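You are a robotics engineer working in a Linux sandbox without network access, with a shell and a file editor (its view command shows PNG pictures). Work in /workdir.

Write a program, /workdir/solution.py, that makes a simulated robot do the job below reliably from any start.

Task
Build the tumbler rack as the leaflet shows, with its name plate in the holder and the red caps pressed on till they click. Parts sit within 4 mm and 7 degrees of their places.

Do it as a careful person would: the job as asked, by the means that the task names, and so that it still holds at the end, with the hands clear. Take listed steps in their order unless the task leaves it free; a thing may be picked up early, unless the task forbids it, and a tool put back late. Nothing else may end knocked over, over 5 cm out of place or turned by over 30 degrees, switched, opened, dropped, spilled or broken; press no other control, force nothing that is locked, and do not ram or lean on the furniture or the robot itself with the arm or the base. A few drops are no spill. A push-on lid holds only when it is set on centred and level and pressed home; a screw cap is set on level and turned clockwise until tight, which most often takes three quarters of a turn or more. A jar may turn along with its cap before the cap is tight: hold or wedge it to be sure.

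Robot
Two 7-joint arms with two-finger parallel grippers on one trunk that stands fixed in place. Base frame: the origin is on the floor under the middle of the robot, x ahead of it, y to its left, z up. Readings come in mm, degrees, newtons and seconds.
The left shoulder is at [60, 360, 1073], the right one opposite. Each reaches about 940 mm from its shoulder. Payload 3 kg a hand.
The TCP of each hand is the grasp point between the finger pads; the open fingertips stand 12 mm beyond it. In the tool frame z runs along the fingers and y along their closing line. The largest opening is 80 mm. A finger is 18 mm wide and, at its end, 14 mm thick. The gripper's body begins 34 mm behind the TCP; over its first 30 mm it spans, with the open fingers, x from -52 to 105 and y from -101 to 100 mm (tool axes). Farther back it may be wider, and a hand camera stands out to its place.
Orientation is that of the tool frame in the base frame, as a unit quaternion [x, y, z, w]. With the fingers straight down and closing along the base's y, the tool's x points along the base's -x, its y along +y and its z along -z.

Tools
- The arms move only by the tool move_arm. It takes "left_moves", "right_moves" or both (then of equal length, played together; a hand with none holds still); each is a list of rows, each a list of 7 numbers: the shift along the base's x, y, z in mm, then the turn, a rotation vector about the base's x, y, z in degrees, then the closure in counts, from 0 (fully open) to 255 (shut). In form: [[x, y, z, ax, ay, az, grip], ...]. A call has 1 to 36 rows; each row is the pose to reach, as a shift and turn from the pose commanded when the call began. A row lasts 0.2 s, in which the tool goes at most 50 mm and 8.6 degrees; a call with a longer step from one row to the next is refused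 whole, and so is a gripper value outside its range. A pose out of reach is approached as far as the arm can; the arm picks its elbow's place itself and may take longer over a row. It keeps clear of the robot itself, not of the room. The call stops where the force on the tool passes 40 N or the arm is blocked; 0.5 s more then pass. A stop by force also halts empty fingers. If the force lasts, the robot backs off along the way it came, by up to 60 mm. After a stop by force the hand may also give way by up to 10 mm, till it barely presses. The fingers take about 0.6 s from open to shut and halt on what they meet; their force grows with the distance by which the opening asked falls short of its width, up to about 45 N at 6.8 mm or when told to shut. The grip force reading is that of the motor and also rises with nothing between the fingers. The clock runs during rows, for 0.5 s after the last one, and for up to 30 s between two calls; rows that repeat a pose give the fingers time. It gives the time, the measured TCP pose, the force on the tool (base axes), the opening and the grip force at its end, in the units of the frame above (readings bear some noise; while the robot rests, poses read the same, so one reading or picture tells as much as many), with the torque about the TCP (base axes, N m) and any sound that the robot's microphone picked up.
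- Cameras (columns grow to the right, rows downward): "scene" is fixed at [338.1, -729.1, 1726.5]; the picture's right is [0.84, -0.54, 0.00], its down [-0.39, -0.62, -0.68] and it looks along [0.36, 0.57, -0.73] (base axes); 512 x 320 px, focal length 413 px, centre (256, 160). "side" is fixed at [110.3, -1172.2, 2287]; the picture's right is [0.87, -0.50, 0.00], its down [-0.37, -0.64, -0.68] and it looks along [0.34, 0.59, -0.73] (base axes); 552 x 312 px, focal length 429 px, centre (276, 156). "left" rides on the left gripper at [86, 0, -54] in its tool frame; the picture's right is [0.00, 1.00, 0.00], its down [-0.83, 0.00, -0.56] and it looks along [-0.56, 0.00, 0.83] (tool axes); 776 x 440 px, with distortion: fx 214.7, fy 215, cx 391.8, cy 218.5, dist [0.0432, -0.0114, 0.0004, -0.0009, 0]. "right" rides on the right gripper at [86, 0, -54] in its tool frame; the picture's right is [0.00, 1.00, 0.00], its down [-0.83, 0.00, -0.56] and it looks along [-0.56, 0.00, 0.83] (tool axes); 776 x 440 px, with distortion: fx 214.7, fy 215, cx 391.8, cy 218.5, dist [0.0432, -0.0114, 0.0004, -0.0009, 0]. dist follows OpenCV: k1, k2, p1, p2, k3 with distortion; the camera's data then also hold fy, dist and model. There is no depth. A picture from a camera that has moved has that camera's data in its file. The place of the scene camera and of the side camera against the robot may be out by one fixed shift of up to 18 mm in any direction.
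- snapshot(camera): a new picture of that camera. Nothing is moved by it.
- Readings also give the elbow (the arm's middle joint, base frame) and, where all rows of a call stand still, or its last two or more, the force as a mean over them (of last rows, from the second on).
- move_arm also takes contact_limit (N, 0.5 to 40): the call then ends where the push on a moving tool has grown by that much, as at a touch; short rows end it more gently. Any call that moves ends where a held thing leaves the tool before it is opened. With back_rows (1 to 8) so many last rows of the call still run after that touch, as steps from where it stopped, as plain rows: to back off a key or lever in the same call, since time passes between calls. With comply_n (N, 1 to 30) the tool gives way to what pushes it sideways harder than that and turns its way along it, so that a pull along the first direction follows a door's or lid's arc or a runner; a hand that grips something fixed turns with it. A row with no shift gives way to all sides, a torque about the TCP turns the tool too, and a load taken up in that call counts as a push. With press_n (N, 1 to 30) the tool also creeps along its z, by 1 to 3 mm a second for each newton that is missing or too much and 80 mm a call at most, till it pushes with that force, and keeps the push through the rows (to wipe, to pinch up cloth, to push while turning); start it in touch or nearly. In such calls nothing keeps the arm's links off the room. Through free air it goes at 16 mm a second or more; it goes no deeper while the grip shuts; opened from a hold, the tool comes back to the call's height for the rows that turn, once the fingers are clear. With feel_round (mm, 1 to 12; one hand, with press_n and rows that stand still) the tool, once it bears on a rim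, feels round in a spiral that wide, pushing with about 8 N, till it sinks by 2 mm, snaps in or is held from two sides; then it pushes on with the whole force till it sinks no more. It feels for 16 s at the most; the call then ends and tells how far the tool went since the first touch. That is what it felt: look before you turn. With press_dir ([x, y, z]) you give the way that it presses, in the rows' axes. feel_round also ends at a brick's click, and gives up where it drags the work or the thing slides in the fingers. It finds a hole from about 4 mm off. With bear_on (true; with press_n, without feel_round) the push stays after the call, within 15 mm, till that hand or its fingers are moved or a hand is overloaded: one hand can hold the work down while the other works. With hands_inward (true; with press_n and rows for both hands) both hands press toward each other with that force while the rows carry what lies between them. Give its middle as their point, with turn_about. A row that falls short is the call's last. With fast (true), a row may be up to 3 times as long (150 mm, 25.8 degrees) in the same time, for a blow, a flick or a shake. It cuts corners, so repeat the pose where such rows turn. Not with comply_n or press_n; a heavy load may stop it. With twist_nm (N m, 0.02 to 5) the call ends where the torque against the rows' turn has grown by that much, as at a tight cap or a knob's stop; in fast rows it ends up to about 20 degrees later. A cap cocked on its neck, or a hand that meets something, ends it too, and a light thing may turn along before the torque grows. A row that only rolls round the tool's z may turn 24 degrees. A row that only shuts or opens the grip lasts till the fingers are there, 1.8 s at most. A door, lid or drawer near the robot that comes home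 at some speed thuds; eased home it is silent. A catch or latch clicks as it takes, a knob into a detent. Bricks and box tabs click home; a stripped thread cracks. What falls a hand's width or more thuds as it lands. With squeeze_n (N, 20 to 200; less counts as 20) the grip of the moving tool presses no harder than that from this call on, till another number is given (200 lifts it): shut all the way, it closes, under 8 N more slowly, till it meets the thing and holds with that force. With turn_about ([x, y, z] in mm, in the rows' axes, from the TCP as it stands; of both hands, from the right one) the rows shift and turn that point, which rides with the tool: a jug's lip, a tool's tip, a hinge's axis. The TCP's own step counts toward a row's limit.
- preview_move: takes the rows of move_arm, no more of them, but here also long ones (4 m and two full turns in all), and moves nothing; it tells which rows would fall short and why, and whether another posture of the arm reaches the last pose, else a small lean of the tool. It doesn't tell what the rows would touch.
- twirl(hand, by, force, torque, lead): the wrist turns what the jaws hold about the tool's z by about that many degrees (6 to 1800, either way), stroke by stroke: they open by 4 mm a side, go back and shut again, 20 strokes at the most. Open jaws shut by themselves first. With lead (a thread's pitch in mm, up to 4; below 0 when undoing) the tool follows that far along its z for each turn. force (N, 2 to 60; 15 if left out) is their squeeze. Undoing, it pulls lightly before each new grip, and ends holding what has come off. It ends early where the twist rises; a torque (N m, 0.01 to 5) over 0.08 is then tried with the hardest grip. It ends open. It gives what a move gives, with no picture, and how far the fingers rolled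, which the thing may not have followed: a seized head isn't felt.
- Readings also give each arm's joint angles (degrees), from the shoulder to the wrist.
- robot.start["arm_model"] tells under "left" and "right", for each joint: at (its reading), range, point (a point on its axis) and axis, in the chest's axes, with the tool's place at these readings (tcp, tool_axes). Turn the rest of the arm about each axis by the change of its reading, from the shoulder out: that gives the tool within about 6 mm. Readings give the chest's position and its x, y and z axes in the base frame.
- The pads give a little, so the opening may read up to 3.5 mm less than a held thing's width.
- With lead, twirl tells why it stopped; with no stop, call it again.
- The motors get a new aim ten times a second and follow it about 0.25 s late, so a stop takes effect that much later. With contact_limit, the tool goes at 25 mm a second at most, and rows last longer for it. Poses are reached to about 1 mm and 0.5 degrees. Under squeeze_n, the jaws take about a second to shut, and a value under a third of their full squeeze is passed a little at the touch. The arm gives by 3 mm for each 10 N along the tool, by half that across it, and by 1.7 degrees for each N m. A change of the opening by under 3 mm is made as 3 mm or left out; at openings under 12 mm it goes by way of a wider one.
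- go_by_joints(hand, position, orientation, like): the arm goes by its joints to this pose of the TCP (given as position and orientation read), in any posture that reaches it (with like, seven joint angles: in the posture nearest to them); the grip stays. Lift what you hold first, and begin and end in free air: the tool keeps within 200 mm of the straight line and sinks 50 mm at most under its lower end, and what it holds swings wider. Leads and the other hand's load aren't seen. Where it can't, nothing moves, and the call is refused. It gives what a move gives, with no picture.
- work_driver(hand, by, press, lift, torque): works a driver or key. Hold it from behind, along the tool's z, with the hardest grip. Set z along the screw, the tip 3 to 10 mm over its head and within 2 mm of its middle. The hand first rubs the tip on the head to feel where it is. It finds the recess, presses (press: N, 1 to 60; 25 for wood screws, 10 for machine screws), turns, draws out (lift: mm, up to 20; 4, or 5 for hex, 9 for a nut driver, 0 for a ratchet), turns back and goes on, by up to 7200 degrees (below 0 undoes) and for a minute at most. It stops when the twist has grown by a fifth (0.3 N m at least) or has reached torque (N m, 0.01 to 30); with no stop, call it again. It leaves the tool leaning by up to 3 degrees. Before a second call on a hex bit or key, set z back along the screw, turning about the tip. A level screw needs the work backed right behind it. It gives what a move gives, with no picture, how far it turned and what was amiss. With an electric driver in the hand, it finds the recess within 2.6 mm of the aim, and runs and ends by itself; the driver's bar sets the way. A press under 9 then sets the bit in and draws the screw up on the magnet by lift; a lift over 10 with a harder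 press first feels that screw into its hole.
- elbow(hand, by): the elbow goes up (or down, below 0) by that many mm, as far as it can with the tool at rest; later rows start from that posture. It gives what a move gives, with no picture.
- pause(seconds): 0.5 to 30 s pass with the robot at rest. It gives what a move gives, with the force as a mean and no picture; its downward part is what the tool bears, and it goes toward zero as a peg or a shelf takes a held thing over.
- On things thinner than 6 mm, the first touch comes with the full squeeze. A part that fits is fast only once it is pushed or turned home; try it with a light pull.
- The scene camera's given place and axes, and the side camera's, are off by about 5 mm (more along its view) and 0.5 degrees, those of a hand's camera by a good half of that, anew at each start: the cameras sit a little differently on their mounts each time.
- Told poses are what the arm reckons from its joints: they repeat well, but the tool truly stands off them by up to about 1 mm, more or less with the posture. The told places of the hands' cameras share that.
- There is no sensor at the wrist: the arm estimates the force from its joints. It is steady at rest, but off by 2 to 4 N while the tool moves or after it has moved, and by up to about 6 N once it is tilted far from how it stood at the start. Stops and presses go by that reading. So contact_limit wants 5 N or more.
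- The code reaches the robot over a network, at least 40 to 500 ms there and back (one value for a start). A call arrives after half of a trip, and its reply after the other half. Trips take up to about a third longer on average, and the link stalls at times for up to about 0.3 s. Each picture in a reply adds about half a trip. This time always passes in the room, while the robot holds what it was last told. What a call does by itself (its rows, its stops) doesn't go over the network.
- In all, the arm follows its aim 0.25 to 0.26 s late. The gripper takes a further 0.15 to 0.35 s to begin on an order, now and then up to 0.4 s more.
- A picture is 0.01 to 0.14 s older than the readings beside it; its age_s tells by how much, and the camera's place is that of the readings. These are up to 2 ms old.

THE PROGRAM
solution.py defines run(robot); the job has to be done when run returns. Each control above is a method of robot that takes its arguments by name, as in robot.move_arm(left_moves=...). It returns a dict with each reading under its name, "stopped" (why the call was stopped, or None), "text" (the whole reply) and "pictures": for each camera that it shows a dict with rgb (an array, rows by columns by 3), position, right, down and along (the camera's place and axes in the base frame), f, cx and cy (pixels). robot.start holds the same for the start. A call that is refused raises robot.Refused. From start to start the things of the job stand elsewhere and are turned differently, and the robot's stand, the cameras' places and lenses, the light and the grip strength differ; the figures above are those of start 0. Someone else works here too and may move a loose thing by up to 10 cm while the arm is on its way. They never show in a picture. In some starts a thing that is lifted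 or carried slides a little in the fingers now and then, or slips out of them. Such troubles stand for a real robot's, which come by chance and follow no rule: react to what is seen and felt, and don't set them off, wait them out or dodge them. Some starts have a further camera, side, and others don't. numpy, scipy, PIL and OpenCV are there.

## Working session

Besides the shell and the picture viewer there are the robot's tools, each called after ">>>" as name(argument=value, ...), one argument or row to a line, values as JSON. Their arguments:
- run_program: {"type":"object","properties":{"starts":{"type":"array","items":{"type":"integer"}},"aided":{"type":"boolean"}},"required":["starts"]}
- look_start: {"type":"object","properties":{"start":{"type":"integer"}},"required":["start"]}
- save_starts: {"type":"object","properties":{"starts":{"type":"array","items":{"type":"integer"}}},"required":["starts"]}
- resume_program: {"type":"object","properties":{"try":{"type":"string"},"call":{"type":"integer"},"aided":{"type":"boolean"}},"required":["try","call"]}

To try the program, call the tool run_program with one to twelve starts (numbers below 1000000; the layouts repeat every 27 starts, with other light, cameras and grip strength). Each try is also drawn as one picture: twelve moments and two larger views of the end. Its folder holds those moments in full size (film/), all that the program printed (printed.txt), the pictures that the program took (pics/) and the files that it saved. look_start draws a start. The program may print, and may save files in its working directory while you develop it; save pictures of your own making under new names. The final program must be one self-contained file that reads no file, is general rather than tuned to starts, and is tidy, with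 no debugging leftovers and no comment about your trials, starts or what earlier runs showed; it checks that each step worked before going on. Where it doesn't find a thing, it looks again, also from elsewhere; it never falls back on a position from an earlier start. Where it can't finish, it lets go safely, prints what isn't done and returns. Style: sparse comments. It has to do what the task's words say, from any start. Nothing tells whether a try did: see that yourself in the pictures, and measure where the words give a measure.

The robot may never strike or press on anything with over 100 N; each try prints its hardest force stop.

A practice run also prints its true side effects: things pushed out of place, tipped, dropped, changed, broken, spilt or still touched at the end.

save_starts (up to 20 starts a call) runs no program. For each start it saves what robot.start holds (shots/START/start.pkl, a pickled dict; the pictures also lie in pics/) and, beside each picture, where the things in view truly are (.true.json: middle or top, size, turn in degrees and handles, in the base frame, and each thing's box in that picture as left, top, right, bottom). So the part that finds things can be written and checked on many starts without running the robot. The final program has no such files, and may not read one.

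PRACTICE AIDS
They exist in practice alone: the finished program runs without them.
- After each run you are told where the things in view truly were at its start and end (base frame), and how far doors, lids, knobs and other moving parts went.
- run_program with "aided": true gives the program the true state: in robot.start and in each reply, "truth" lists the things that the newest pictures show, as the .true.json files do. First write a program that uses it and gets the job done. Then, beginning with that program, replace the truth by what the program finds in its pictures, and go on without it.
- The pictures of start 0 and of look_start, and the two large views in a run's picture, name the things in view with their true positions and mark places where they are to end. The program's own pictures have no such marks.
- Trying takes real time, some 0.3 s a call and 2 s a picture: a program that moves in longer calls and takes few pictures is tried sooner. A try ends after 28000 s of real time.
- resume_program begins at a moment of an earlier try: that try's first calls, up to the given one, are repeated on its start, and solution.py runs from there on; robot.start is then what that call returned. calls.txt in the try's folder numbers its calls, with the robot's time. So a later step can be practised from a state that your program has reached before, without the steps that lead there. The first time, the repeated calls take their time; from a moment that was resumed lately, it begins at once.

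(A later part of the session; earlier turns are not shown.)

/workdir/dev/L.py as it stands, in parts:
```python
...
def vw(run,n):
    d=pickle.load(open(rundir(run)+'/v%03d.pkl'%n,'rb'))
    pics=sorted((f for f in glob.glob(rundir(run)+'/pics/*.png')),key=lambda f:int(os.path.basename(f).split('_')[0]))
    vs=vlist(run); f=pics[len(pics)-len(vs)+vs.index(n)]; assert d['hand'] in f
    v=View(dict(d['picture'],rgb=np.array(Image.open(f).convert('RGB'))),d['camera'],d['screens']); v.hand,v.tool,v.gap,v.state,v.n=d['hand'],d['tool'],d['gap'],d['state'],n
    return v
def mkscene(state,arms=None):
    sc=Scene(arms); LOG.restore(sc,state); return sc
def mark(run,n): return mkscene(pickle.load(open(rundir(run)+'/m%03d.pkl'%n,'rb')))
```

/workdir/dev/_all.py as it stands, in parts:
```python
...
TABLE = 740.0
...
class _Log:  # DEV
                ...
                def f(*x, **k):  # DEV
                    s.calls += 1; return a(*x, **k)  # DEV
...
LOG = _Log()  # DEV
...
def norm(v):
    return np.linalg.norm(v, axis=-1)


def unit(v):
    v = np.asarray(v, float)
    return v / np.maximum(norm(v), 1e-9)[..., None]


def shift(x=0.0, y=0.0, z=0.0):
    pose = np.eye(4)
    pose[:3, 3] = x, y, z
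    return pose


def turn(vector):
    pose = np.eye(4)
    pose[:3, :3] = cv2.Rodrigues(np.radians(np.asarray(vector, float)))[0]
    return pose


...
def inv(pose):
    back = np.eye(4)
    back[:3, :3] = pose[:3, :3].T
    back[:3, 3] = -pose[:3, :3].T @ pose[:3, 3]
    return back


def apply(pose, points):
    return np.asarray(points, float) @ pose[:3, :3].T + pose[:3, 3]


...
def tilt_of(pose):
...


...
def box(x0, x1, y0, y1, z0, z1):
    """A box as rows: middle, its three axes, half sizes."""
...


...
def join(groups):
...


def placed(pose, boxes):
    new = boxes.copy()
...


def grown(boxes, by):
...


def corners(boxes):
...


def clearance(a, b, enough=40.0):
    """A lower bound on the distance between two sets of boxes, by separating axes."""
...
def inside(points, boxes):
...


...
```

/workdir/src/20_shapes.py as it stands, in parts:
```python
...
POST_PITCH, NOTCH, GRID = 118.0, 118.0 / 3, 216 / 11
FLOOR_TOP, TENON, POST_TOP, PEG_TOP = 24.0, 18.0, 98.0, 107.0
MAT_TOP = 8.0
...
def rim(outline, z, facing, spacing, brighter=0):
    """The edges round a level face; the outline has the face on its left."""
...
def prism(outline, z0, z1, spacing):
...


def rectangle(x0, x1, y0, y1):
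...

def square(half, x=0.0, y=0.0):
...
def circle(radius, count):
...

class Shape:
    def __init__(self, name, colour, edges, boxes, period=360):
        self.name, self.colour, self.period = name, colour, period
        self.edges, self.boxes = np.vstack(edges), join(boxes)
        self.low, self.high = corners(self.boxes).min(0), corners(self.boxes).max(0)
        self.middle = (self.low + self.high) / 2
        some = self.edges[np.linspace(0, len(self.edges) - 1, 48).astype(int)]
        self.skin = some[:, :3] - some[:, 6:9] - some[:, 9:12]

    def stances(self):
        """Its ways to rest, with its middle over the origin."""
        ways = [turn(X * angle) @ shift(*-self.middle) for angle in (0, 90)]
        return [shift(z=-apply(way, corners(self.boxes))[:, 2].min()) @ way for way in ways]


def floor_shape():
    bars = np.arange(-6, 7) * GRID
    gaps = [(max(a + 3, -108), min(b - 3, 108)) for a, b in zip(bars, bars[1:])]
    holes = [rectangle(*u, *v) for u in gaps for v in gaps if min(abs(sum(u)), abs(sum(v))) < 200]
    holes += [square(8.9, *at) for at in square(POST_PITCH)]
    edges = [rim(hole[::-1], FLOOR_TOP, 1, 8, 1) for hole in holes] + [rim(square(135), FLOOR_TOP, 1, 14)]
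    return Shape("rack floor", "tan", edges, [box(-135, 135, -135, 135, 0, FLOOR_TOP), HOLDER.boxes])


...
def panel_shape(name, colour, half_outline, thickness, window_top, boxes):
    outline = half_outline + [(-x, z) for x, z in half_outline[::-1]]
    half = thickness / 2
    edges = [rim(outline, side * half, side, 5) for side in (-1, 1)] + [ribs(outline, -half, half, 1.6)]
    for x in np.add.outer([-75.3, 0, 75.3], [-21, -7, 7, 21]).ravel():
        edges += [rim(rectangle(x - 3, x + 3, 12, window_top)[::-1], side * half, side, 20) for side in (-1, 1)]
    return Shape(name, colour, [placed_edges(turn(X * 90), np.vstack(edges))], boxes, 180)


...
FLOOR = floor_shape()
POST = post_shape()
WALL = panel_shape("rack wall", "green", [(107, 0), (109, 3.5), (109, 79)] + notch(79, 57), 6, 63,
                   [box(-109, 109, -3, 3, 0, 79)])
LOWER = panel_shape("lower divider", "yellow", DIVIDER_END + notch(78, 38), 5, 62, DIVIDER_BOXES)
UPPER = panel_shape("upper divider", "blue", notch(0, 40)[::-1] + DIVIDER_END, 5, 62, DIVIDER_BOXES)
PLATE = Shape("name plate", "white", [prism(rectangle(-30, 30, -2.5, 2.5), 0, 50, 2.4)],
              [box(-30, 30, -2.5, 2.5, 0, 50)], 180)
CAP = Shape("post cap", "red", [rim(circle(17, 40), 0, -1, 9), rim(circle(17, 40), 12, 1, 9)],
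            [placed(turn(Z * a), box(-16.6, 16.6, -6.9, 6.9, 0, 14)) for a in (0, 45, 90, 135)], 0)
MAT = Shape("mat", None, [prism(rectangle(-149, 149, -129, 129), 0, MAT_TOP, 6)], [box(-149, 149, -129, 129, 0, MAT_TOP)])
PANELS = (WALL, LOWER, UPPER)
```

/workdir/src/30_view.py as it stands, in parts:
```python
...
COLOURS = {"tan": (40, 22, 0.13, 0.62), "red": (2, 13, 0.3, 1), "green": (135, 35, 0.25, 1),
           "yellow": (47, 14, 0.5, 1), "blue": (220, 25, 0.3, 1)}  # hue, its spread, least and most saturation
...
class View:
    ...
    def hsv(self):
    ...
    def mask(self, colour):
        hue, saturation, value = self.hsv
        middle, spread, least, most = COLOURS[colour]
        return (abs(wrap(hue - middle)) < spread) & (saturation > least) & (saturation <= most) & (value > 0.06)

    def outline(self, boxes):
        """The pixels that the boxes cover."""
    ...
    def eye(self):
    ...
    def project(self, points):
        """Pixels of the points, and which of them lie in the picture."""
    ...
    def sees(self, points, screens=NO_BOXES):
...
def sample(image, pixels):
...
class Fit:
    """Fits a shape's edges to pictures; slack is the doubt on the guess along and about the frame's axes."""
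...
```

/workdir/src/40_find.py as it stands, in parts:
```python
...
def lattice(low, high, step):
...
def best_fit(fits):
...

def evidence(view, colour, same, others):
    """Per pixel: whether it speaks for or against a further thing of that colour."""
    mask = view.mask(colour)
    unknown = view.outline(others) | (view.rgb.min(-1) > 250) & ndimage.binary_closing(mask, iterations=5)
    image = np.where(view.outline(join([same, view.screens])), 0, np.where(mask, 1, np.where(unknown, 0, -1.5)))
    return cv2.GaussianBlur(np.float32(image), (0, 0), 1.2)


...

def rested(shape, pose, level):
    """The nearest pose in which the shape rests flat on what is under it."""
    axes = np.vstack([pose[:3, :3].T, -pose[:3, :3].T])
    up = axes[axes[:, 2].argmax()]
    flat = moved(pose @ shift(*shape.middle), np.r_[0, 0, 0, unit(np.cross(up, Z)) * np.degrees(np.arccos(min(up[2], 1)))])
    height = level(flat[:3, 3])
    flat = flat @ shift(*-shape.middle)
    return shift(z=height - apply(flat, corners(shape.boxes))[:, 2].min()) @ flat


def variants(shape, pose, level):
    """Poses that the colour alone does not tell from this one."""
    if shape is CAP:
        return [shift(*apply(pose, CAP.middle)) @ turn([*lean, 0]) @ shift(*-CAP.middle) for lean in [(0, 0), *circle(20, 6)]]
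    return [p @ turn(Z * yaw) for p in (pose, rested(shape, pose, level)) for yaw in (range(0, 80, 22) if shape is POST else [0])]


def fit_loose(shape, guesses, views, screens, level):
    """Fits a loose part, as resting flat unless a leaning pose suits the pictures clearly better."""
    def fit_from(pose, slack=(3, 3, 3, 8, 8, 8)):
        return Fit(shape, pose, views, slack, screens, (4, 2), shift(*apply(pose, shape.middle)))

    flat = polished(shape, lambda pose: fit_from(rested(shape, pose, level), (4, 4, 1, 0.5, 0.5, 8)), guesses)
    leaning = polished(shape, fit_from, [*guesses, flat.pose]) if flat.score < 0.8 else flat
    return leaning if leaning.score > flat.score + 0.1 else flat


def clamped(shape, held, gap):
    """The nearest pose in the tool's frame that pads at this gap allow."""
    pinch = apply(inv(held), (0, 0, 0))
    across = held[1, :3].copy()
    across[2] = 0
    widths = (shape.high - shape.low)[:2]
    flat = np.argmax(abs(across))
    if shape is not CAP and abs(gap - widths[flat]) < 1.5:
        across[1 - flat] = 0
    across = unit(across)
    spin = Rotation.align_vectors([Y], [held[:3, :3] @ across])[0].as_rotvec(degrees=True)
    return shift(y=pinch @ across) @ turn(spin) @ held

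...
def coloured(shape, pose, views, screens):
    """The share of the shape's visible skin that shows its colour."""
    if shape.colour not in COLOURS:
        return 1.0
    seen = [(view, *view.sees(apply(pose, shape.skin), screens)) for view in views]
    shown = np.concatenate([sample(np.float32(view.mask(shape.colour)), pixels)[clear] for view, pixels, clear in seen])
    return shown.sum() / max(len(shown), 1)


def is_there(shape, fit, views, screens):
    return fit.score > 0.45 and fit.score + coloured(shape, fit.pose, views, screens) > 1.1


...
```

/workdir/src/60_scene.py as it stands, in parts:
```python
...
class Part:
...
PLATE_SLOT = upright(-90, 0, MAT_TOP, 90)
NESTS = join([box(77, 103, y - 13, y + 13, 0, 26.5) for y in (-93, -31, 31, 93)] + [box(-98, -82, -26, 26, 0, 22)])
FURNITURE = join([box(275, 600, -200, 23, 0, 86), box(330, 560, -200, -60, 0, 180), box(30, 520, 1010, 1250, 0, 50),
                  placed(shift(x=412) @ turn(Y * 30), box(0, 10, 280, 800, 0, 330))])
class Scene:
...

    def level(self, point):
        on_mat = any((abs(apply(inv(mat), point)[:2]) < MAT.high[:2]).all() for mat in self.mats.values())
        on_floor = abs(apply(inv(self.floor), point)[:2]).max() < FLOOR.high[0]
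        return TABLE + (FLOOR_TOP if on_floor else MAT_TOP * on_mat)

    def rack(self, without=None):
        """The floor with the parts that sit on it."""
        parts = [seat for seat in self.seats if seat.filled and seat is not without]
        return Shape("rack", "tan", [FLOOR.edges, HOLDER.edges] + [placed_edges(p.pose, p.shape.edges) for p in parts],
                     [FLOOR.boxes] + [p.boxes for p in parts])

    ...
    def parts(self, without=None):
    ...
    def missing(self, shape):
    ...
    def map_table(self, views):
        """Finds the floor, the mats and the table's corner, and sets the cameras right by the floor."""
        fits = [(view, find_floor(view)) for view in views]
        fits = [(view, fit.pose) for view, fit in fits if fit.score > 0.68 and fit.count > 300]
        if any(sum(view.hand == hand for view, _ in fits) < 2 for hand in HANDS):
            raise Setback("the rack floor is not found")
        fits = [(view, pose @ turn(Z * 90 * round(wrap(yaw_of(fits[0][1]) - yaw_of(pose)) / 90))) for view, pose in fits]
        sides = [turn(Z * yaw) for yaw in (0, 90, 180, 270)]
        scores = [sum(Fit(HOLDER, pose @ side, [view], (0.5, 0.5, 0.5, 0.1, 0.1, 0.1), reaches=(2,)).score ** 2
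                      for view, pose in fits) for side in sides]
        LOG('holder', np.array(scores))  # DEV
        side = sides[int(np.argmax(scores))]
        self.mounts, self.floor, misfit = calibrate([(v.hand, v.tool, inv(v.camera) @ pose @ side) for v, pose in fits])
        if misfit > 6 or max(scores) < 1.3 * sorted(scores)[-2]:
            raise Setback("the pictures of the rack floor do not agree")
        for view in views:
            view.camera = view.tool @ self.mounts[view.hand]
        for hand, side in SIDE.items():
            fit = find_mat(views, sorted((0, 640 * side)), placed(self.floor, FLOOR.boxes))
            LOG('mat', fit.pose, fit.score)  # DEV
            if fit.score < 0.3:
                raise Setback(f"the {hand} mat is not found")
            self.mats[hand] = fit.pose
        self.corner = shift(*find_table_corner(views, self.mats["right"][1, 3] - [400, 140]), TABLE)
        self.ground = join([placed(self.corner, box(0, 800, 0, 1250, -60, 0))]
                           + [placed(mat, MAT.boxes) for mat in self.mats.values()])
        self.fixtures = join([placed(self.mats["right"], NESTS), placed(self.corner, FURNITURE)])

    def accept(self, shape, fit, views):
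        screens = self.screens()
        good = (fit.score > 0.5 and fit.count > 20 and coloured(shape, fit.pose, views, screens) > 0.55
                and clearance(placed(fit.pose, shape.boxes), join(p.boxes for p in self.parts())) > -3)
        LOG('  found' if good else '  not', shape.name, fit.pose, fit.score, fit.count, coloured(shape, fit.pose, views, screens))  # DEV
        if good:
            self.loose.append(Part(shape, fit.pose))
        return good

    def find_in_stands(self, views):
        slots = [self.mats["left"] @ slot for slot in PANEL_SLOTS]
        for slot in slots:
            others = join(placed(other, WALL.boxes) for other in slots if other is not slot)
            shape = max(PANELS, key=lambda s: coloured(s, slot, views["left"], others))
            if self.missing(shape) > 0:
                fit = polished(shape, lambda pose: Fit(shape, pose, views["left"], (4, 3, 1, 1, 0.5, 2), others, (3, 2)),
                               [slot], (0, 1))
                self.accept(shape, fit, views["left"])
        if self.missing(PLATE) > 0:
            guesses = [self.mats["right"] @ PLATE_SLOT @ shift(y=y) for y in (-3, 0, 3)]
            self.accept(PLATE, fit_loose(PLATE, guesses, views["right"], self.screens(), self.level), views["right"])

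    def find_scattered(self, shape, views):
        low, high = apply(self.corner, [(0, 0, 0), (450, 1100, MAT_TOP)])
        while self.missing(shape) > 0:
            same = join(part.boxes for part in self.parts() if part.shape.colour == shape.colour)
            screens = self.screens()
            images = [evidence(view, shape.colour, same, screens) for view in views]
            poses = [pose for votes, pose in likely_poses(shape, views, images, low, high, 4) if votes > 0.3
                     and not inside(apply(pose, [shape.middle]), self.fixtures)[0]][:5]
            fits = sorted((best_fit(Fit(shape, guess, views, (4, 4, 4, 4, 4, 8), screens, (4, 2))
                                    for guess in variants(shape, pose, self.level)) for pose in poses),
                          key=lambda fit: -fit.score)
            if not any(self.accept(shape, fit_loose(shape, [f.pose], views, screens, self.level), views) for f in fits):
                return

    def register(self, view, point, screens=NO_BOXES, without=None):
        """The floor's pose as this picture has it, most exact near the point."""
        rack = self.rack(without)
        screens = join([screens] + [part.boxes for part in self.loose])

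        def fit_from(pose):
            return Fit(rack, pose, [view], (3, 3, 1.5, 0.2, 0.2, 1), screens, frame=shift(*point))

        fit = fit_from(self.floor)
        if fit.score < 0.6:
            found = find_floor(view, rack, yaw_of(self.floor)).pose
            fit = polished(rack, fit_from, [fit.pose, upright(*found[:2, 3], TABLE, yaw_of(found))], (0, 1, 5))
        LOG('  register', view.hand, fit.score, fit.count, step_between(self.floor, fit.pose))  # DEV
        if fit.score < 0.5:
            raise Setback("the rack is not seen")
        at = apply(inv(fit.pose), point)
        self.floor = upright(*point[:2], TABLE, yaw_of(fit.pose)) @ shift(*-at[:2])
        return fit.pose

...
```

View /workdir/v/a.png

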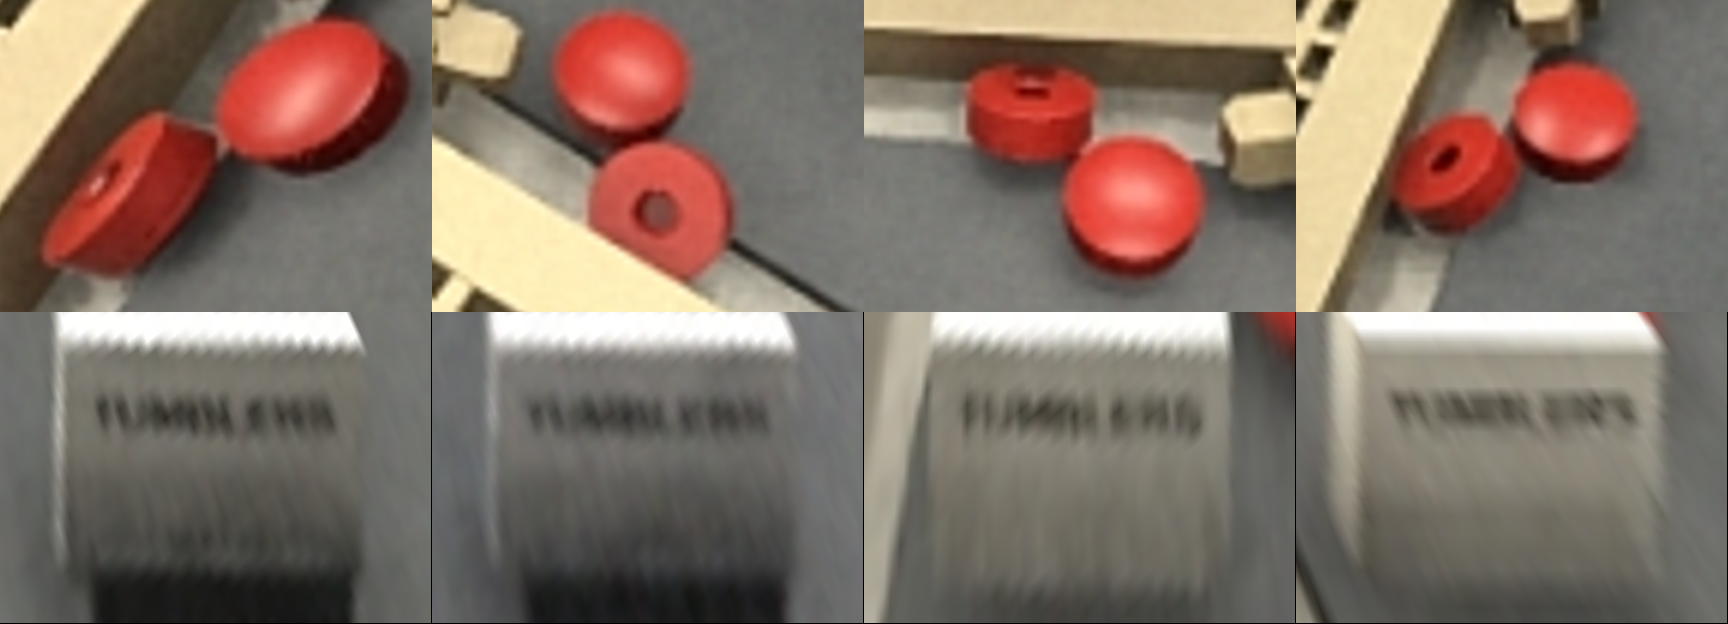

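```bash
cd /workdir; cat dev/t10.py dev/t12.py; python3 - <<'E'
p='src/20_shapes.py'; s=open(p).read()
a=s.index('class Shape:'); b=s.index('def floor_shape')
s=s[:a]+'''class Shape:
    """Edges to fit, boxes to keep clear of, and skin points that show the colour."""

    def __init__(self, name, colour, edges, boxes, period=360, skin=None):
        self.name, self.colour, self.period = name, colour, period
        self.edges, self.boxes = np.vstack(edges), join(boxes)
        self.low, self.high = corners(self.boxes).min(0), corners(self.boxes).max(0)
        self.middle, self.size = (self.low + self.high) / 2, self.high - self.low
        some = self.edges[np.linspace(0, len(self.edges) - 1, 48).astype(int)]
        self.skin = some[:, :3] - some[:, 6:9] - some[:, 9:12] if skin is None else skin

    def swung(self, vector, pivot=None):
        pivot = self.middle if pivot is None else pivot
        return shift(*pivot) @ turn(vector) @ shift(*-pivot)


def face_band(half, z0, z1, spacing):
    return apply(turn(X * 90), rim(rectangle(-half, half, z0, z1), 0, 1, spacing)[:, :3])


'''+s[b:]
s=s.replace('''np.vstack(edges))], boxes, 180)''','''np.vstack(edges))], boxes, 180, face_band(105, 3, 75, 11))''')
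s=s.replace('''PLATE = Shape("name plate", "white", [prism(rectangle(-30, 30, -2.5, 2.5), 0, 50, 2.4)],
              [box(-30, 30, -2.5, 2.5, 0, 50)], 180)''','''PLATE = Shape("name plate", "ink", [prism(rectangle(-30, 30, -2.5, 2.5), 0, 50, 2.4)],
              [box(-30, 30, -2.5, 2.5, 0, 50)], 180, face_band(23, 36, 39, 2.4))''')
open(p,'w').write(s)

p='src/30_view.py'; s=open(p).read()
s=s.replace('''        hue, saturation, value = self.hsv
        middle,''','''        hue, saturation, value = self.hsv
        if colour == "ink":
            paper = cv2.morphologyEx(value, cv2.MORPH_CLOSE, np.ones((9, 9)))
            return (cv2.blur(value, (3, 3)) < 0.87 * paper) & (paper > 0.25) & (cv2.blur(saturation, (7, 7)) < 0.18)
        middle,''')
open(p,'w').write(s)

p='src/40_find.py'; s=open(p).read()
a=s.index('def evidence('); b=s.index('def rested(')
s=s[:a]+'''def grid_seen(view, floor):
    """The pixels of the floor's grid, and those at which its holes do show."""
    holes = np.zeros(view.rgb.shape[:2], np.float32)
    for x, y in itertools.product(np.arange(-5, 6) * GRID, repeat=2):
        pixels, within = view.project(apply(floor, [(*at, FLOOR_TOP) for at in square(GRID / 2 - 3, x, y)]))
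        if within.all():
            cv2.fillConvexPoly(holes, np.int32(pixels.round()), 1)

    def near(image):
        return cv2.GaussianBlur(image, (0, 0), 4)

    dark, light = near(holes) - holes, view.hsv[2] - near(view.hsv[2])
    grid = cv2.morphologyEx(holes, cv2.MORPH_CLOSE, np.ones((13, 13))) > 0
    return grid, grid & (near(dark * light) > 0.4 * np.sqrt(near(dark ** 2) * near(light ** 2)))


def evidence(view, colour, floor, same, others):
    """Per pixel: whether it speaks for or against a further thing of that colour."""
    mask = view.mask(colour)
    unknown = view.outline(others) | (view.rgb.min(-1) > 250) & ndimage.binary_closing(mask, iterations=5)
    image = np.where(mask, 1, np.where(unknown, 0, -1.5))
    if colour == FLOOR.colour:
        grid, bare = grid_seen(view, floor)
        image = np.where(bare, -1, np.where(view.outline(placed(floor, FLOOR.boxes)) & ~grid, 0, image))
    return cv2.GaussianBlur(np.float32(image * ~view.outline(join([same, view.screens]))), (0, 0), 1.2)


def likely_poses(shape, views, images, space, level):
    """Poses, standing, lying or leaning, in which the shape lies within its colour in all the pictures."""
    def votes(points):
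        seen = [(view.project(points), image) for view, image in zip(views, images)]
        return sum(sample(image, pixels) * within for (pixels, within), image in seen)

    def rate(poses):
        return votes(skin @ poses[:, :3, :3].transpose(0, 2, 1) + poses[:, None, :3, 3]).mean(1)

    def scattered(points, rolls):
        poses = np.tile(np.eye(4), (len(rolls), 1, 1))
        poses[:, :3, :3] = Rotation.from_euler("xz", np.c_[rolls, random.uniform(0, 360, len(rolls))], True).as_matrix()
        poses[:, :3, 3] = random.choice(points[np.argsort(-votes(points))[:len(rolls) // 5]], len(rolls))
        return poses[np.argsort(-rate(poses))]

    def refined(pose, stiffness):
        up = pose[2, :3]
        for size in np.geomspace(max(4, radius / 10), 0.7, 14):
            tries = np.tile(pose, (120, 1, 1))
            spins = Rotation.from_rotvec(random.normal(0, size, (119, 3)) / arms)
            tries[1:, :3, :3] = pose[:3, :3] @ spins.as_matrix()
            tries[1:, :3, 3] += random.normal(0, size, (119, 3))
            rates = rate(tries) - stiffness * norm(tries[:, 2, :3] - up)
            pose = tries[rates.argmax()]
        return rates.max(), pose @ shift(*-centre)

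    random = np.random.default_rng(0)
    centre, radius = (shape.skin.min(0) + shape.skin.max(0)) / 2, norm(shape.size) / 2
    skin, arms = shape.skin - centre, np.sqrt(radius ** 2 - shape.size ** 2 / 4)
    feet = space[space[:, 2] == TABLE]
    feet[:, 2] = level(feet)
    count = 20000 if shape in PANELS else 8000
    found = []
    for points, rolls, stiffness in ((feet + Z * centre[2], np.zeros(count), 0.5),
                                     (feet + Z * shape.high[1], np.full(count, 90), 0.5),
                                     (space, random.uniform(0, 180, count), 0)):
        poses = scattered(points, rolls)
        for _ in range(4 if stiffness else 10):
            if len(poses):
                found.append(refined(poses[0], stiffness))
                poses = poses[norm(poses[:, :3, 3] - poses[0, :3, 3]) > 28]
    return sorted(found, key=lambda f: -f[0])


'''+s[b:]
a=s.index('def variants('); b=s.index('def fit_loose(')
s=s[:a]+'''def variants(shape, pose, level):
    """Poses that the colour alone does not tell from this one."""
    if shape is CAP:
        level_pose = shift(*apply(pose, CAP.middle) - CAP.middle)
        return [pose] + [level_pose @ CAP.swung([*lean, 0]) for lean in [(0, 0), *circle(20, 6)]]
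    if shape is PLATE:
        return [pose @ PLATE.swung(X * roll, PLATE.skin.mean(0)) for roll in range(0, 360, 12)]
    ends = [pose, pose @ shape.swung(X * 180)]
    if shape is POST:
        ends = [end for end in ends if tilt_of(end) < 160]
        return [p @ turn(Z * yaw) for end in ends for p in (end, rested(shape, end, level)) for yaw in range(0, 80, 22)]
    return [end @ shift(x) for end in ends for x in (-14, -7, 0, 7, 14)]


def right_way_up(pose, views):
    """A cap's rims look the same either way up; the hole in its underside tells."""
    if tilt_of(pose) > 90:
        pose = pose @ CAP.swung(X * 180, Z * 6)
    points = [(x, y, 12) for x, y in [*circle(3, 8), *circle(10, 8)]]
    hole = 0.0
    for view in views:
        pixels, clear = view.sees(apply(pose, points))
        light = sample(view.hsv[2], pixels)
        facing = max(0, unit(view.eye - pose[:3, 3]) @ pose[:3, 2]) ** 2 * clear.all()
        hole += facing * np.sign(0.85 * np.sort(light[8:])[1] - light[:8].min())
    return pose @ CAP.swung(X * 180, Z * 6) if hole > 0 else pose


'''+s[b:]
s=s.replace('''    if shape.colour not in COLOURS:
        return 1.0
''','')
s=s.replace('''    return fit.score > 0.45 and fit.score + coloured(shape, fit.pose, views, screens) > 1.1''','''    return fit.score > 0.45 and (shape is PLATE or fit.score + coloured(shape, fit.pose, views, screens) > 1.1)''')
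open(p,'w').write(s)

p='src/60_scene.py'; s=open(p).read()
s=s.replace('''NESTS = join(''','''COMBS = join(box(x - 9, x + 9, -117, 117, 0, 28) for x in (-74, 74))
NESTS = join(''')
s=s.replace('''self.fixtures = join([placed(self.mats["right"], NESTS), placed(self.corner, FURNITURE)])''','''self.fixtures = join(map(placed, (self.mats["left"], self.mats["right"], self.corner), (COMBS, NESTS, FURNITURE)))''')
a=s.index('    def level(self'); b=s.index('    def rack(self')
s=s[:a]+'''    def level(self, points):
        def over(pose, shape):
            return (abs(apply(inv(pose), points)[..., :2]) < shape.high[:2]).all(-1)

        return TABLE + np.maximum(FLOOR_TOP * over(self.floor, FLOOR), sum(MAT_TOP * over(m, MAT) for m in self.mats.values()))

'''+s[b:]
a=s.index('    def accept(self'); b=s.index('    def find_in_stands(self')
s=s[:a]+'''    def accept(self, shape, fit, views):
        screens = self.screens()
        good = (fit.score > 0.5 and fit.count > 20 and coloured(shape, fit.pose, views, screens) > (0.2 if shape is PLATE else 0.5)
                and clearance(placed(fit.pose, shape.boxes), join(p.boxes for p in self.parts())) > -3)
        LOG('  found' if good else '  not', shape.name, fit.pose, fit.score, fit.count, coloured(shape, fit.pose, views, screens))  # DEV
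        if good:
            self.loose.append(Part(shape, right_way_up(fit.pose, views) if shape is CAP else fit.pose))
        return good

'''+s[b:]
a=s.index('    def find_scattered(self'); b=s.index('    def register(self')
s=s[:a]+'''    def find_scattered(self, shape, views):
        space = apply(self.corner, lattice((0, 0, 0), (470, 1120, 130), 5.0).reshape(-1, 3))
        space = space[~inside(space, grown(placed(self.corner, FURNITURE), 8))]
        while self.missing(shape) > 0:
            same = join(part.boxes for part in self.parts()[1:] if part.shape.colour == shape.colour)
            screens = self.screens()
            images = [evidence(view, shape.colour, self.floor, same, screens) for view in views]
            poses = [pose for votes, pose in likely_poses(shape, views, images, space, self.level) if votes > 0.3
                     and not inside(apply(pose, [shape.skin.mean(0)]), screens)[0]][:6]
            fits = sorted((best_fit(Fit(shape, guess, views, (4, 4, 4, 4, 4, 8), screens, (4, 2))
                                    for guess in variants(shape, pose, self.level)) for pose in poses),
                          key=lambda fit: -fit.score)[:3]
            if not any(self.accept(shape, fit_loose(shape, [f.pose], views, screens, self.level), views) for f in fits):
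                return

'''+s[b:]
open(p,'w').write(s)
E
cd dev; cat > t22.py <<'E'
from L import *
LOG.file=sys.stdout
V={n:vw('014',n) for n in (82,83,85,86,88,89,92,94,99,101)}
sc=mkscene(V[82].state)
sc.fixtures = join(map(placed, (sc.mats["left"], sc.mats["right"], sc.corner), (COMBS, NESTS, FURNITURE)))
m=mark('011_start15',32); sc.loose=[p for p in sc.loose if p.shape not in (LOWER,UPPER)]+[p for p in m.loose if p.shape in (LOWER,UPPER)]
for sh,ns in ((WALL,(82,85,88,94)),(PLATE,(83,86,99,92)),(POST,(83,86,99,92)),(CAP,(83,86,101,92))):
    t=time.time(); sc.find_scattered(sh,[V[n] for n in ns]); print(sh.name,time.time()-t,[(p.middle,round(tilt_of(p.pose))) for p in sc.loose if p.shape is sh])
E
python3 t22.py
```

```text
from L import *
import _all
C=pickle.load(open('calib2.pkl','rb'))
for s in [int(a) for a in sys.argv[1:]]:
    D=dl('007_start%d'%s); V=[mkview(d,MOUNT) for d in D]; T=truth(s)
    for v,d in zip(V,D): v.hand,v.tool=d['hand'],d['tool']
    _all.calibrate=lambda x:(*C[s],0)
    print('START',s); t=time.time()
    sc=Scene(None); sc.map_table(V)
    W={h:[v for v in V if v.hand==h] for h in HANDS}
    sc.find_in_stands(W); sc.find_scattered(POST,W['right']); sc.find_scattered(CAP,W['right'])
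    print('RES',s,'%.0fs'%(time.time()-t),[sc.missing(x) for x in (PLATE,POST,*PANELS,CAP)],np.array([min([norm(p.middle-x['centre']) for p in sc.loose if p.shape.name==x['name']],default=99) for x in T if x['name']!='rack floor']).round(0),[(round(tilt_of(p.pose))) for p in sc.loose if tilt_of(p.pose)>2],[x['tilt'] for x in T if x['tilt']>1])
    pickle.dump(dict(floor=sc.floor,mats=sc.mats,corner=sc.corner,ground=sc.ground,fixtures=sc.fixtures,loose=[(p.shape.name,p.pose) for p in sc.loose]),open('scene%d.pkl'%s,'wb'))
from L import *
SH={q.name:q for q in (POST,CAP,PLATE)+PANELS}
def mk(s):
    sc=Scene(None)
    if s in SURV:
        d=pickle.load(open('scene%d.pkl'%s,'rb')); sc.__dict__.update(d); sc.loose=[Part(SH[n],p) for n,p in d['loose']]; return sc
    T=truth(s); f=[t for t in T if t['name']=='rack floor'][0]; sc.floor=upright(*f['centre'][:2],740,f['yaw']+90)@shift(7)
    sc.loose=[Part(SH[x['name']],upright(*x['centre'][:2],x['foot_top_z'][0]+(6 if x['tilt']>5 else 0),x['yaw'])) for x in T if x is not f]
    pl=[p for p in sc.loose if p.shape is PLATE][0]; sc.mats['right']=pl.pose@turn(Z*180)@inv(PLATE_SLOT)
    P=[p for p in sc.loose if p.shape in PANELS]; m=np.mean([p.middle for p in P],0); sc.mats['left']=upright(m[0],m[1],740,yaw_of(P[0].pose))
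    sh=50*round((pl.middle[1]+285)/50); sc.corner=shift(540,-500+sh,740)
    sc.ground = join([placed(sc.corner, box(0, 800, 0, 1250, -60, 0))]+ [placed(mat, MAT.boxes) for mat in sc.mats.values()])
    sc.fixtures = join([placed(sc.mats["right"], NESTS), placed(sc.corner, FURNITURE)])
    return sc
def why(sc,q):
    R=[]
    for g in grasps(q.shape):
        for h in HANDS:
            T=q.pose@g.pose; r=spare_reach(h,T)
            if r<-25 or spare_roll(h,T)<8: continue
            B=placed(T,hand_boxes(g.opening)); O=join([sc.ground,sc.screens(q)]); c=clearance(B,O)
            R.append((min(c,(r-5)/3),c,r,g,B,O,T))
    for _,c,r,g,B,O,T in sorted(R,key=lambda x:-x[0])[:2]:
        print('     why clear %.1f reach %.0f pitch %.0f open %d'%(c,r,np.degrees(np.arcsin(-g.pose[2,0])),g.opening),T[:3,2],[(i,j) for i in range(len(B)) for j in range(len(O)) if clearance(B[i:i+1],O[j:j+1])<.5])
if __name__=='__main__':
  for s in [int(a) for a in sys.argv[1:]]:
    sc=mk(s); sc.floor=sc.work_place(); t=time.time(); out=[]
    for sh in (PLATE,POST,*PANELS,CAP):
        out.append('|')
        while any(p.shape is sh for p in sc.loose):
            p=next(Planner(sc).plans(sh),None)
            if p is None: why(sc,[q for q in sc.loose if q.shape is sh][0]); out.append('FAIL%s'%[q.middle.round() for q in sc.loose if q.shape is sh]); break
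            g=p.grasp.pose; pitch=np.degrees(np.arcsin(-g[2,0]))
            out.append('%s%.0f%s:%.0f%s'%(p.hand[0],pitch,'@%.0f'%abs(g[0,3]) if sh in PANELS and abs(g[0,3])>1 else '',p.cost,'' if p.seat else 'S'))
            if p.seat: p.seat.filled=True; sc.loose.remove(p.part)
            else: p.part.pose=p.target
    print(s,sc.floor[:2,3].round(),round(yaw_of(sc.floor)),'%.0fs'%(time.time()-t),*out,flush=True)
  not rack wall [761.06 219.53 751.44] yaw 160.8 tilt 90.0 0.31 275 0.26
  not rack wall [748.92 223.69 751.22] yaw -19.1 tilt 90.1 0.33 309 0.34
  not rack wall [757.61 222.95 828.65] yaw 160.9 tilt 119.0 0.42 611 0.91
rack wall 8.59929609298706 [(array([772.28, 391.63, 787.81]), 1), (array([774.39, 421.86, 787.86]), 0), (array([776.6 , 452.76, 787.71]), 0)]
  not name plate [1007.6  -112.15  740.09] yaw 25.1 tilt 0.0 0.79 18 0.00
  not name plate [ 988.11 -124.3   795.23] yaw 154.9 tilt 118.4 0.80 157 0.00
  not name plate [ 985.18 -142.95  742.34] yaw -6.3 tilt 90.0 0.97 22 0.00
name plate 8.197739601135254 []
  found corner post [760.66 -92.   776.81] yaw -177.8 tilt 90.1 0.51 543 0.94
  not corner post [628.85 -74.45 776.57] yaw 92.4 tilt 90.2 0.48 572 0.91
  not corner post [673.83  -6.16 778.15] yaw 155.8 tilt 90.1 0.37 614 0.92
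  not corner post [717.81  29.31 778.27] yaw -130.9 tilt 89.9 0.38 619 0.89
corner post 12.306710481643677 [(array([ 940.  , -362.04,  793.4 ]), 0), (array([ 804.19, -431.01,  793.54]), 0), (array([758.65, -38.54, 776.71]), 90)]
  found post cap [ 676.2  -247.72  756.3 ] yaw 159.5 tilt 26.9 0.89 155 1.00
  found post cap [ 738.04 -150.68  749.55] yaw -1.0 tilt 29.3 0.86 134 0.94
post cap 5.295706510543823 [(array([ 765.9 , -173.11,  755.25]), 0), (array([ 870.81, -419.8 ,  754.93]), 23), (array([ 674.79, -244.88,  762.54]), 27), (array([ 737.98, -148.23,  753.91]), 151)]
```

```bash
cd /workdir/dev; cat > t23.py <<'E'
exec(open('t22.py').read().split('for sh,ns')[0])
ims=[]
for sh,ns in ((WALL,(82,85,94)),(PLATE,(83,99,92)),(POST,(83,86,99))):
    same = join(part.boxes for part in sc.parts()[1:] if part.shape.colour == sh.colour)
    for n in ns:
        e=evidence(V[n],sh.colour,sc.floor,same,sc.screens())
        ims.append(Image.fromarray(np.uint8((e+1.5)*100)).rotate(180).resize((512,290)))
grid(ims,'/workdir/v/a.png',3)
E
python3 t23.py
```

```text
(no output)
```

View /workdir/v/a.png

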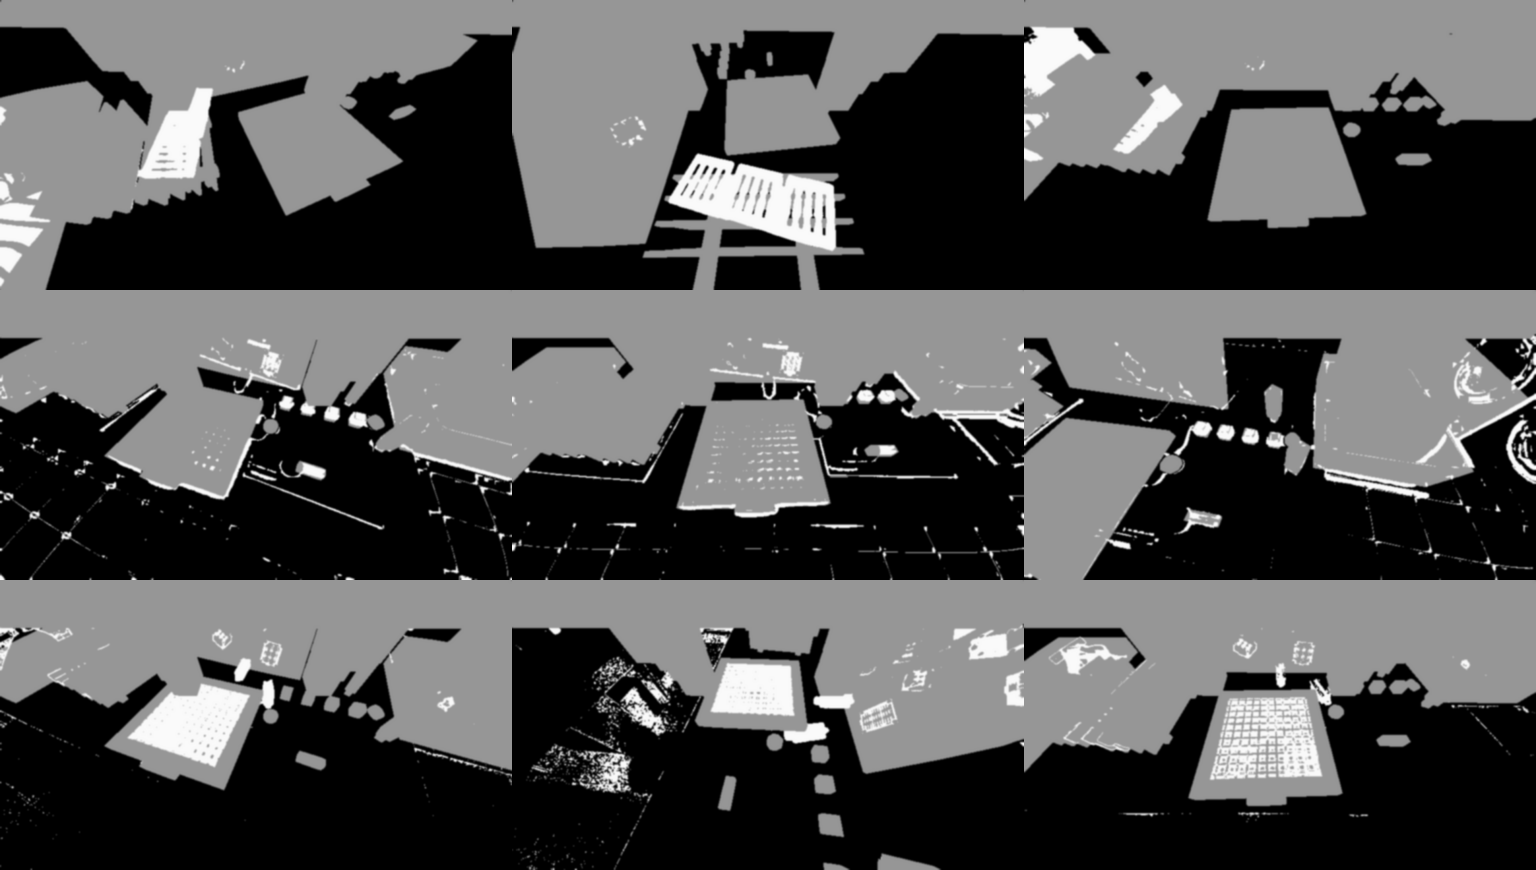

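```bash
cd /workdir; python3 - <<'E'
p='src/20_shapes.py'; s=open(p).read()
s=s.replace('''and skin points that show the colour."""''','''skin points that show the colour and halo points that do not."""''')
s=s.replace("period=360, skin=None):","period=360, skin=None, halo=np.zeros((0, 3))):")
s=s.replace("self.name, self.colour, self.period = name, colour, period","self.name, self.colour, self.period, self.halo = name, colour, period, halo")
s=s.replace('''np.vstack(edges))], boxes, 180, face_band(105, 3, 75, 11))''','''np.vstack(edges))], boxes, 180,
                 face_band(105, 3, 75, 14), face_band(max(outline)[0] + 6, -7, 85, 20))''')
s=s.replace("face_band(23, 36, 39, 2.4))","face_band(23, 36, 39, 3), face_band(31, 27, 47, 5))")
open(p,'w').write(s)
p='src/40_find.py'; s=open(p).read()
s=s.replace("np.arange(-5, 6) * GRID, repeat=2","np.arange(-4.5, 5) * GRID, repeat=2")
s=s.replace('''    def votes(points):
        seen = [(view.project(points), image) for view, image in zip(views, images)]
        return sum(sample(image, pixels) * within for (pixels, within), image in seen)

    def rate(poses):
        return votes(skin @ poses[:, :3, :3].transpose(0, 2, 1) + poses[:, None, :3, 3]).mean(1)
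''','''    def votes(points, least=-2):
        seen = [(view.project(points), image) for view, image in zip(views, images)]
        return sum(np.maximum(sample(image, pixels), least) * within for (pixels, within), image in seen)

    def rate(poses):
        return votes(probes @ poses[:, :3, :3].transpose(0, 2, 1) + poses[:, None, :3, 3], -2 * (weights > 0)) @ weights
''')
s=s.replace('''    skin, arms = shape.skin - centre, np.sqrt(radius ** 2 - shape.size ** 2 / 4)
''','''    probes, arms = np.vstack([shape.skin, shape.halo]) - centre, np.sqrt(radius ** 2 - shape.size ** 2 / 4)
    weights = np.array([sign / len(points) for sign, points in ((1, shape.skin), (-1, shape.halo)) for _ in points])
''')
open(p,'w').write(s)
E
cd dev; python3 t22.py
```

```text
  found rack wall [778.59 301.05 829.41] yaw 161.0 tilt 90.3 0.80 922 0.98
rack wall 5.1287522315979 [(array([772.28, 391.63, 787.81]), 1), (array([774.39, 421.86, 787.86]), 0), (array([776.6 , 452.76, 787.71]), 0), (array([765.7 , 263.72, 829.19]), 90)]
  not name plate [997.1    7.62 718.46] yaw 67.6 tilt 30.4 0.75 20 0.00
  not name plate [ 978.03 -122.69  758.55] yaw 122.3 tilt 115.7 0.83 78 0.00
  not name plate [969.05  41.28 767.05] yaw -104.0 tilt 134.6 0.69 118 0.00
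name plate 9.141661643981934 []
  found corner post [869.21 -30.81 753.79] yaw 92.8 tilt 89.9 0.84 549 0.91
  found corner post [ 788.32 -158.77  762.98] yaw 93.4 tilt 93.4 0.81 615 0.90
corner post 8.432962417602539 [(array([ 940.  , -362.04,  793.4 ]), 0), (array([ 804.19, -431.01,  793.54]), 0), (array([922.65, -28.23, 753.85]), 90), (array([ 839.62, -143.92,  759.79]), 93)]
  found post cap [ 676.29 -247.7   756.32] yaw -14.6 tilt 26.9 0.90 152 0.99
  found post cap [ 738.04 -150.68  749.55] yaw -1.0 tilt 29.3 0.86 134 0.94
post cap 5.959645748138428 [(array([ 765.9 , -173.11,  755.25]), 0), (array([ 870.81, -419.8 ,  754.93]), 23), (array([ 674.84, -244.88,  762.56]), 27), (array([ 737.98, -148.23,  753.91]), 151)]
```

```bash
cd /workdir; python3 - <<'E'
p='src/20_shapes.py'; s=open(p).read()
s=s.replace("face_band(23, 36, 39, 3), face_band(31, 27, 47, 5))","face_band(23, 36, 39, 3) + 2.5 * Y, face_band(31, 27, 47, 5) + 2.5 * Y)")
open(p,'w').write(s)
p='src/40_find.py'; s=open(p).read()
s=s.replace("feet + Z * shape.high[1]","feet + Z * (centre[1] + shape.high[1])").replace("random.uniform(0, 180, count)","random.uniform(0, 360, count)")
open(p,'w').write(s)
p='src/60_scene.py'; s=open(p).read()
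s=s.replace('''    def find_scattered(self, shape, views):
        space = apply(self.corner, lattice((0, 0, 0), (470, 1120, 130), 5.0).reshape(-1, 3))
        space = space[~inside(space, grown(placed(self.corner, FURNITURE), 8))]
        while self.missing(shape) > 0:
            same = join(part.boxes for part in self.parts()[1:] if part.shape.colour == shape.colour)
''','''    def find_scattered(self, shape, views, around, radius):
        space = apply(self.corner, lattice((0, 0, 0), (470, 1120, 130), 5.0).reshape(-1, 3))
        space = space[norm(space[:, :2] - around[:2]) < radius]
        space = space[~inside(space, grown(placed(self.corner, FURNITURE), 8))]
        while self.missing(shape) > 0:
            same = join([p.boxes for p in self.parts()[1:] if p.shape is shape] + [self.fixtures] * (shape is PLATE))
''')
open(p,'w').write(s)
E
cd dev; sed -i 's/\[V\[n\] for n in ns\])/[V[n] for n in ns],np.array([700,-200 if sh is not WALL else 300]),300)/' t22.py; python3 t22.py | cut -c1-150; sed -i 's/W\[.right.\]); sc.find_scattered(CAP,W\[.right.\])/W["right"],sc.mats["right"][:3,3],330); sc.find_scattered(CAP,W["right"],sc.mats["right"][:3,3],330)/' t10.py; (python3 t10.py 0 4 9 11 13 16 | grep -e RES -e " not" > /tmp/a.txt &  python3 t10.py 17 18 19 21 23 24 | grep -e RES -e " not" > /tmp/b.txt; wait); cat /tmp/a.txt /tmp/b.txt
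```

```text
  found rack wall [778.6  301.05 829.4 ] yaw 160.9 tilt 90.3 0.80 922 0.98
rack wall 4.909595012664795 [(array([772.28, 391.63, 787.81]), 1), (array([774.39, 421.86, 787.86]), 0), (array([776.6 , 452.76, 787.71]), 0), (array(
  not name plate [590.17   5.77 742.41] yaw -90.0 tilt 90.0 0.81 102 1.00
  not name plate [590.19  -0.78 742.55] yaw 89.8 tilt 90.0 0.76 105 1.00
  not name plate [590.18  -1.04 742.54] yaw -90.3 tilt 90.0 0.76 105 1.00
name plate 7.811821222305298 []
  found corner post [868.88 -30.92 753.93] yaw 92.8 tilt 90.0 0.84 561 0.92
  found corner post [ 788.34 -158.78  762.98] yaw 93.4 tilt 93.4 0.80 615 0.91
corner post 8.051238536834717 [(array([ 940.  , -362.04,  793.4 ]), 0), (array([ 804.19, -431.01,  793.54]), 0), (array([922.31, -28.31, 753.95]), 90)
  found post cap [ 676.18 -247.76  756.28] yaw -39.5 tilt 27.0 0.89 153 1.00
  found post cap [ 738.09 -150.58  749.63] yaw -1.1 tilt 28.9 0.85 134 0.94
post cap 5.366762161254883 [(array([ 765.9 , -173.11,  755.25]), 0), (array([ 870.81, -419.8 ,  754.93]), 23), (array([ 674.78, -244.91,  762.52]), 27
  not post cap [ 873.33 -508.93  838.53] yaw -4.2 tilt 25.8 0.46 96 0.72
  not post cap [ 833.71 -519.68  733.24] yaw 1.4 tilt 14.5 0.67 34 0.00
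  not post cap [ 846.77 -513.06  850.65] yaw -2.1 tilt 31.3 0.44 101 0.69
RES 0 26s [0, 0, 0, 0, 0, 2] [  0.   1.   1.   1.   1.   1.   0.   0.   0.   1.   2.   1.   0. 178. 118.] [23, 16] [23]
  not corner post [977.52 -28.41 790.72] yaw -53.5 tilt 113.6 0.99 23 0.00
  not corner post [958.11 -78.12 816.63] yaw -80.1 tilt 105.3 0.71 238 0.44
  not corner post [969.34 -69.07 787.79] yaw 146.0 tilt 94.4 0.75 165 0.36
  not post cap [ 859.89 -487.41  829.4 ] yaw 19.2 tilt 22.1 0.43 103 0.79
  not post cap [ 830.22 -448.21  739.15] yaw -35.1 tilt 18.7 0.84 23 0.00
  not post cap [ 827.5  -443.14  741.49] yaw 56.3 tilt 2.1 0.57 54 0.00
RES 4 30s [0, 1, 0, 0, 0, 1] [ 57.   2.   0.   2.   2.   1.   1.   1.   1.   1.   2.   1.   1. 142. 140.] [32] []
  not lower divider [767.85 333.33 747.94] yaw -1.6 tilt 1.8 0.40 436 0.90
  not rack wall [765.64 416.76 749.26] yaw -3.2 tilt 2.6 0.45 444 0.81
  not post cap [ 874.85 -505.99  833.98] yaw -13.1 tilt 26.0 0.44 92 0.64
  not post cap [ 917.24 -504.39  834.03] yaw 16.6 tilt 23.4 0.33 75 0.76
  not post cap [ 832.96 -509.27  741.15] yaw 69.2 tilt 4.0 0.71 22 0.00
RES 9 28s [0, 0, 1, 1, 0, 1] [ 1.  1.  1.  1.  1. 30.  1.  1. 31.  1.  1.  0.  1.  0.  1.] [25] []
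  not corner post [952.77 -98.22 753.71] yaw 121.4 tilt 89.2 0.76 47 0.05
  not post cap [ 843.23 -526.43  839.56] yaw 2.1 tilt 25.1 0.38 99 0.70
  not post cap [ 875.04 -503.99  837.18] yaw 25.8 tilt 23.2 0.37 93 0.68
  not post cap [ 874.12 -509.19  840.62] yaw -2.4 tilt 24.6 0.34 89 0.73
RES 11 29s [0, 0, 0, 0, 0, 2] [  3.   4.   4.   3.   1.   3.   1.   0.   1.   1.   1.   1.   2. 142.  61.] [3, 18] []
RES 13 25s [0, 0, 0, 0, 0, 0] [0. 1. 2. 2. 2. 2. 2. 2. 2. 2. 2. 1. 1. 1. 1.] [] []
RES 16 27s [0, 0, 0, 0, 0, 0] [3. 2. 3. 2. 2. 2. 3. 3. 2. 2. 2. 2. 2. 2. 2.] [16] [16]
RES 17 24s [0, 0, 0, 0, 0, 0] [1. 1. 1. 1. 1. 0. 1. 0. 1. 0. 1. 1. 1. 1. 1.] [] []
  not post cap [ 898.92 -546.82  849.92] yaw 4.2 tilt 25.5 0.47 57 0.75
RES 18 28s [0, 0, 0, 0, 0, 0] [  3.   2.   2.   3.   2.   3.   2.   2.   2.   2.   1.   3.   2. 137.   2.] [24] []
  not corner post [983.26 -62.33 815.9 ] yaw -65.7 tilt 122.4 0.88 40 0.30
  not corner post [974.17 -80.22 825.17] yaw -78.0 tilt 123.2 0.65 164 0.40
  not post cap [ 829.27 -451.55  736.25] yaw -17.3 tilt 28.9 0.83 24 0.00
  not post cap [ 834.2  -451.15  740.06] yaw 0.1 tilt 0.0 0.69 24 0.00
  not post cap [ 875.5  -492.83  848.3 ] yaw -41.6 tilt 36.3 0.43 94 0.95
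RES 19 27s [0, 0, 0, 0, 0, 2] [  1.   1.   1.   1.   1.   1.   1.   1.   2.   1.   1.   1.   1. 123.  58.] [] []
  not name plate [ 685.   -285.49  747.85] yaw 90.0 tilt 0.1 0.78 284 0.09
  not post cap [ 841.02 -519.56  829.7 ] yaw 5.8 tilt 26.1 0.40 98 0.50
  not post cap [ 813.11 -481.21  737.36] yaw 62.9 tilt 19.1 0.52 104 0.00
  not post cap [ 916.35 -507.77  844.06] yaw -14.2 tilt 25.8 0.42 63 0.80
RES 21 28s [1, 0, 0, 0, 0, 1] [ 1.  2.  1.  1.  1.  1.  2.  1.  1.  1.  2.  1. 99.  0.  0.] [20] [24]
  not name plate [ 685.1  -384.71  748.76] yaw 89.9 tilt 0.1 0.79 321 0.19
  not post cap [ 873.88 -546.06  861.24] yaw 18.4 tilt 18.8 0.47 59 0.83
  not post cap [ 852.07 -592.85  846.46] yaw -0.8 tilt 12.2 0.44 74 0.60
  not post cap [ 844.13 -598.04  856.53] yaw 0.4 tilt 27.3 0.37 63 0.61
RES 23 26s [1, 0, 0, 0, 0, 1] [  1.   1.   1.   1.   0.   0.   0.   0.   0.   0.   0.   0.  99.   1. 162.] [] [21]
  not name plate [ 684.26 -284.01  747.68] yaw 89.6 tilt 0.3 0.74 284 0.15
  not post cap [ 860.43 -516.09  841.59] yaw -6.3 tilt 30.9 0.41 92 0.53
  not post cap [ 933.1  -508.94  834.91] yaw 0.6 tilt 22.9 0.42 61 0.75
  not post cap [ 848.19 -509.3   842.4 ] yaw 0.3 tilt 19.3 0.40 107 0.52
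RES 24 29s [1, 0, 0, 0, 0, 1] [  1.   1.   1.   1.   1.   1.   1.   1.   2.   2.   1.   1.  99.   1. 102.] [19] []
```

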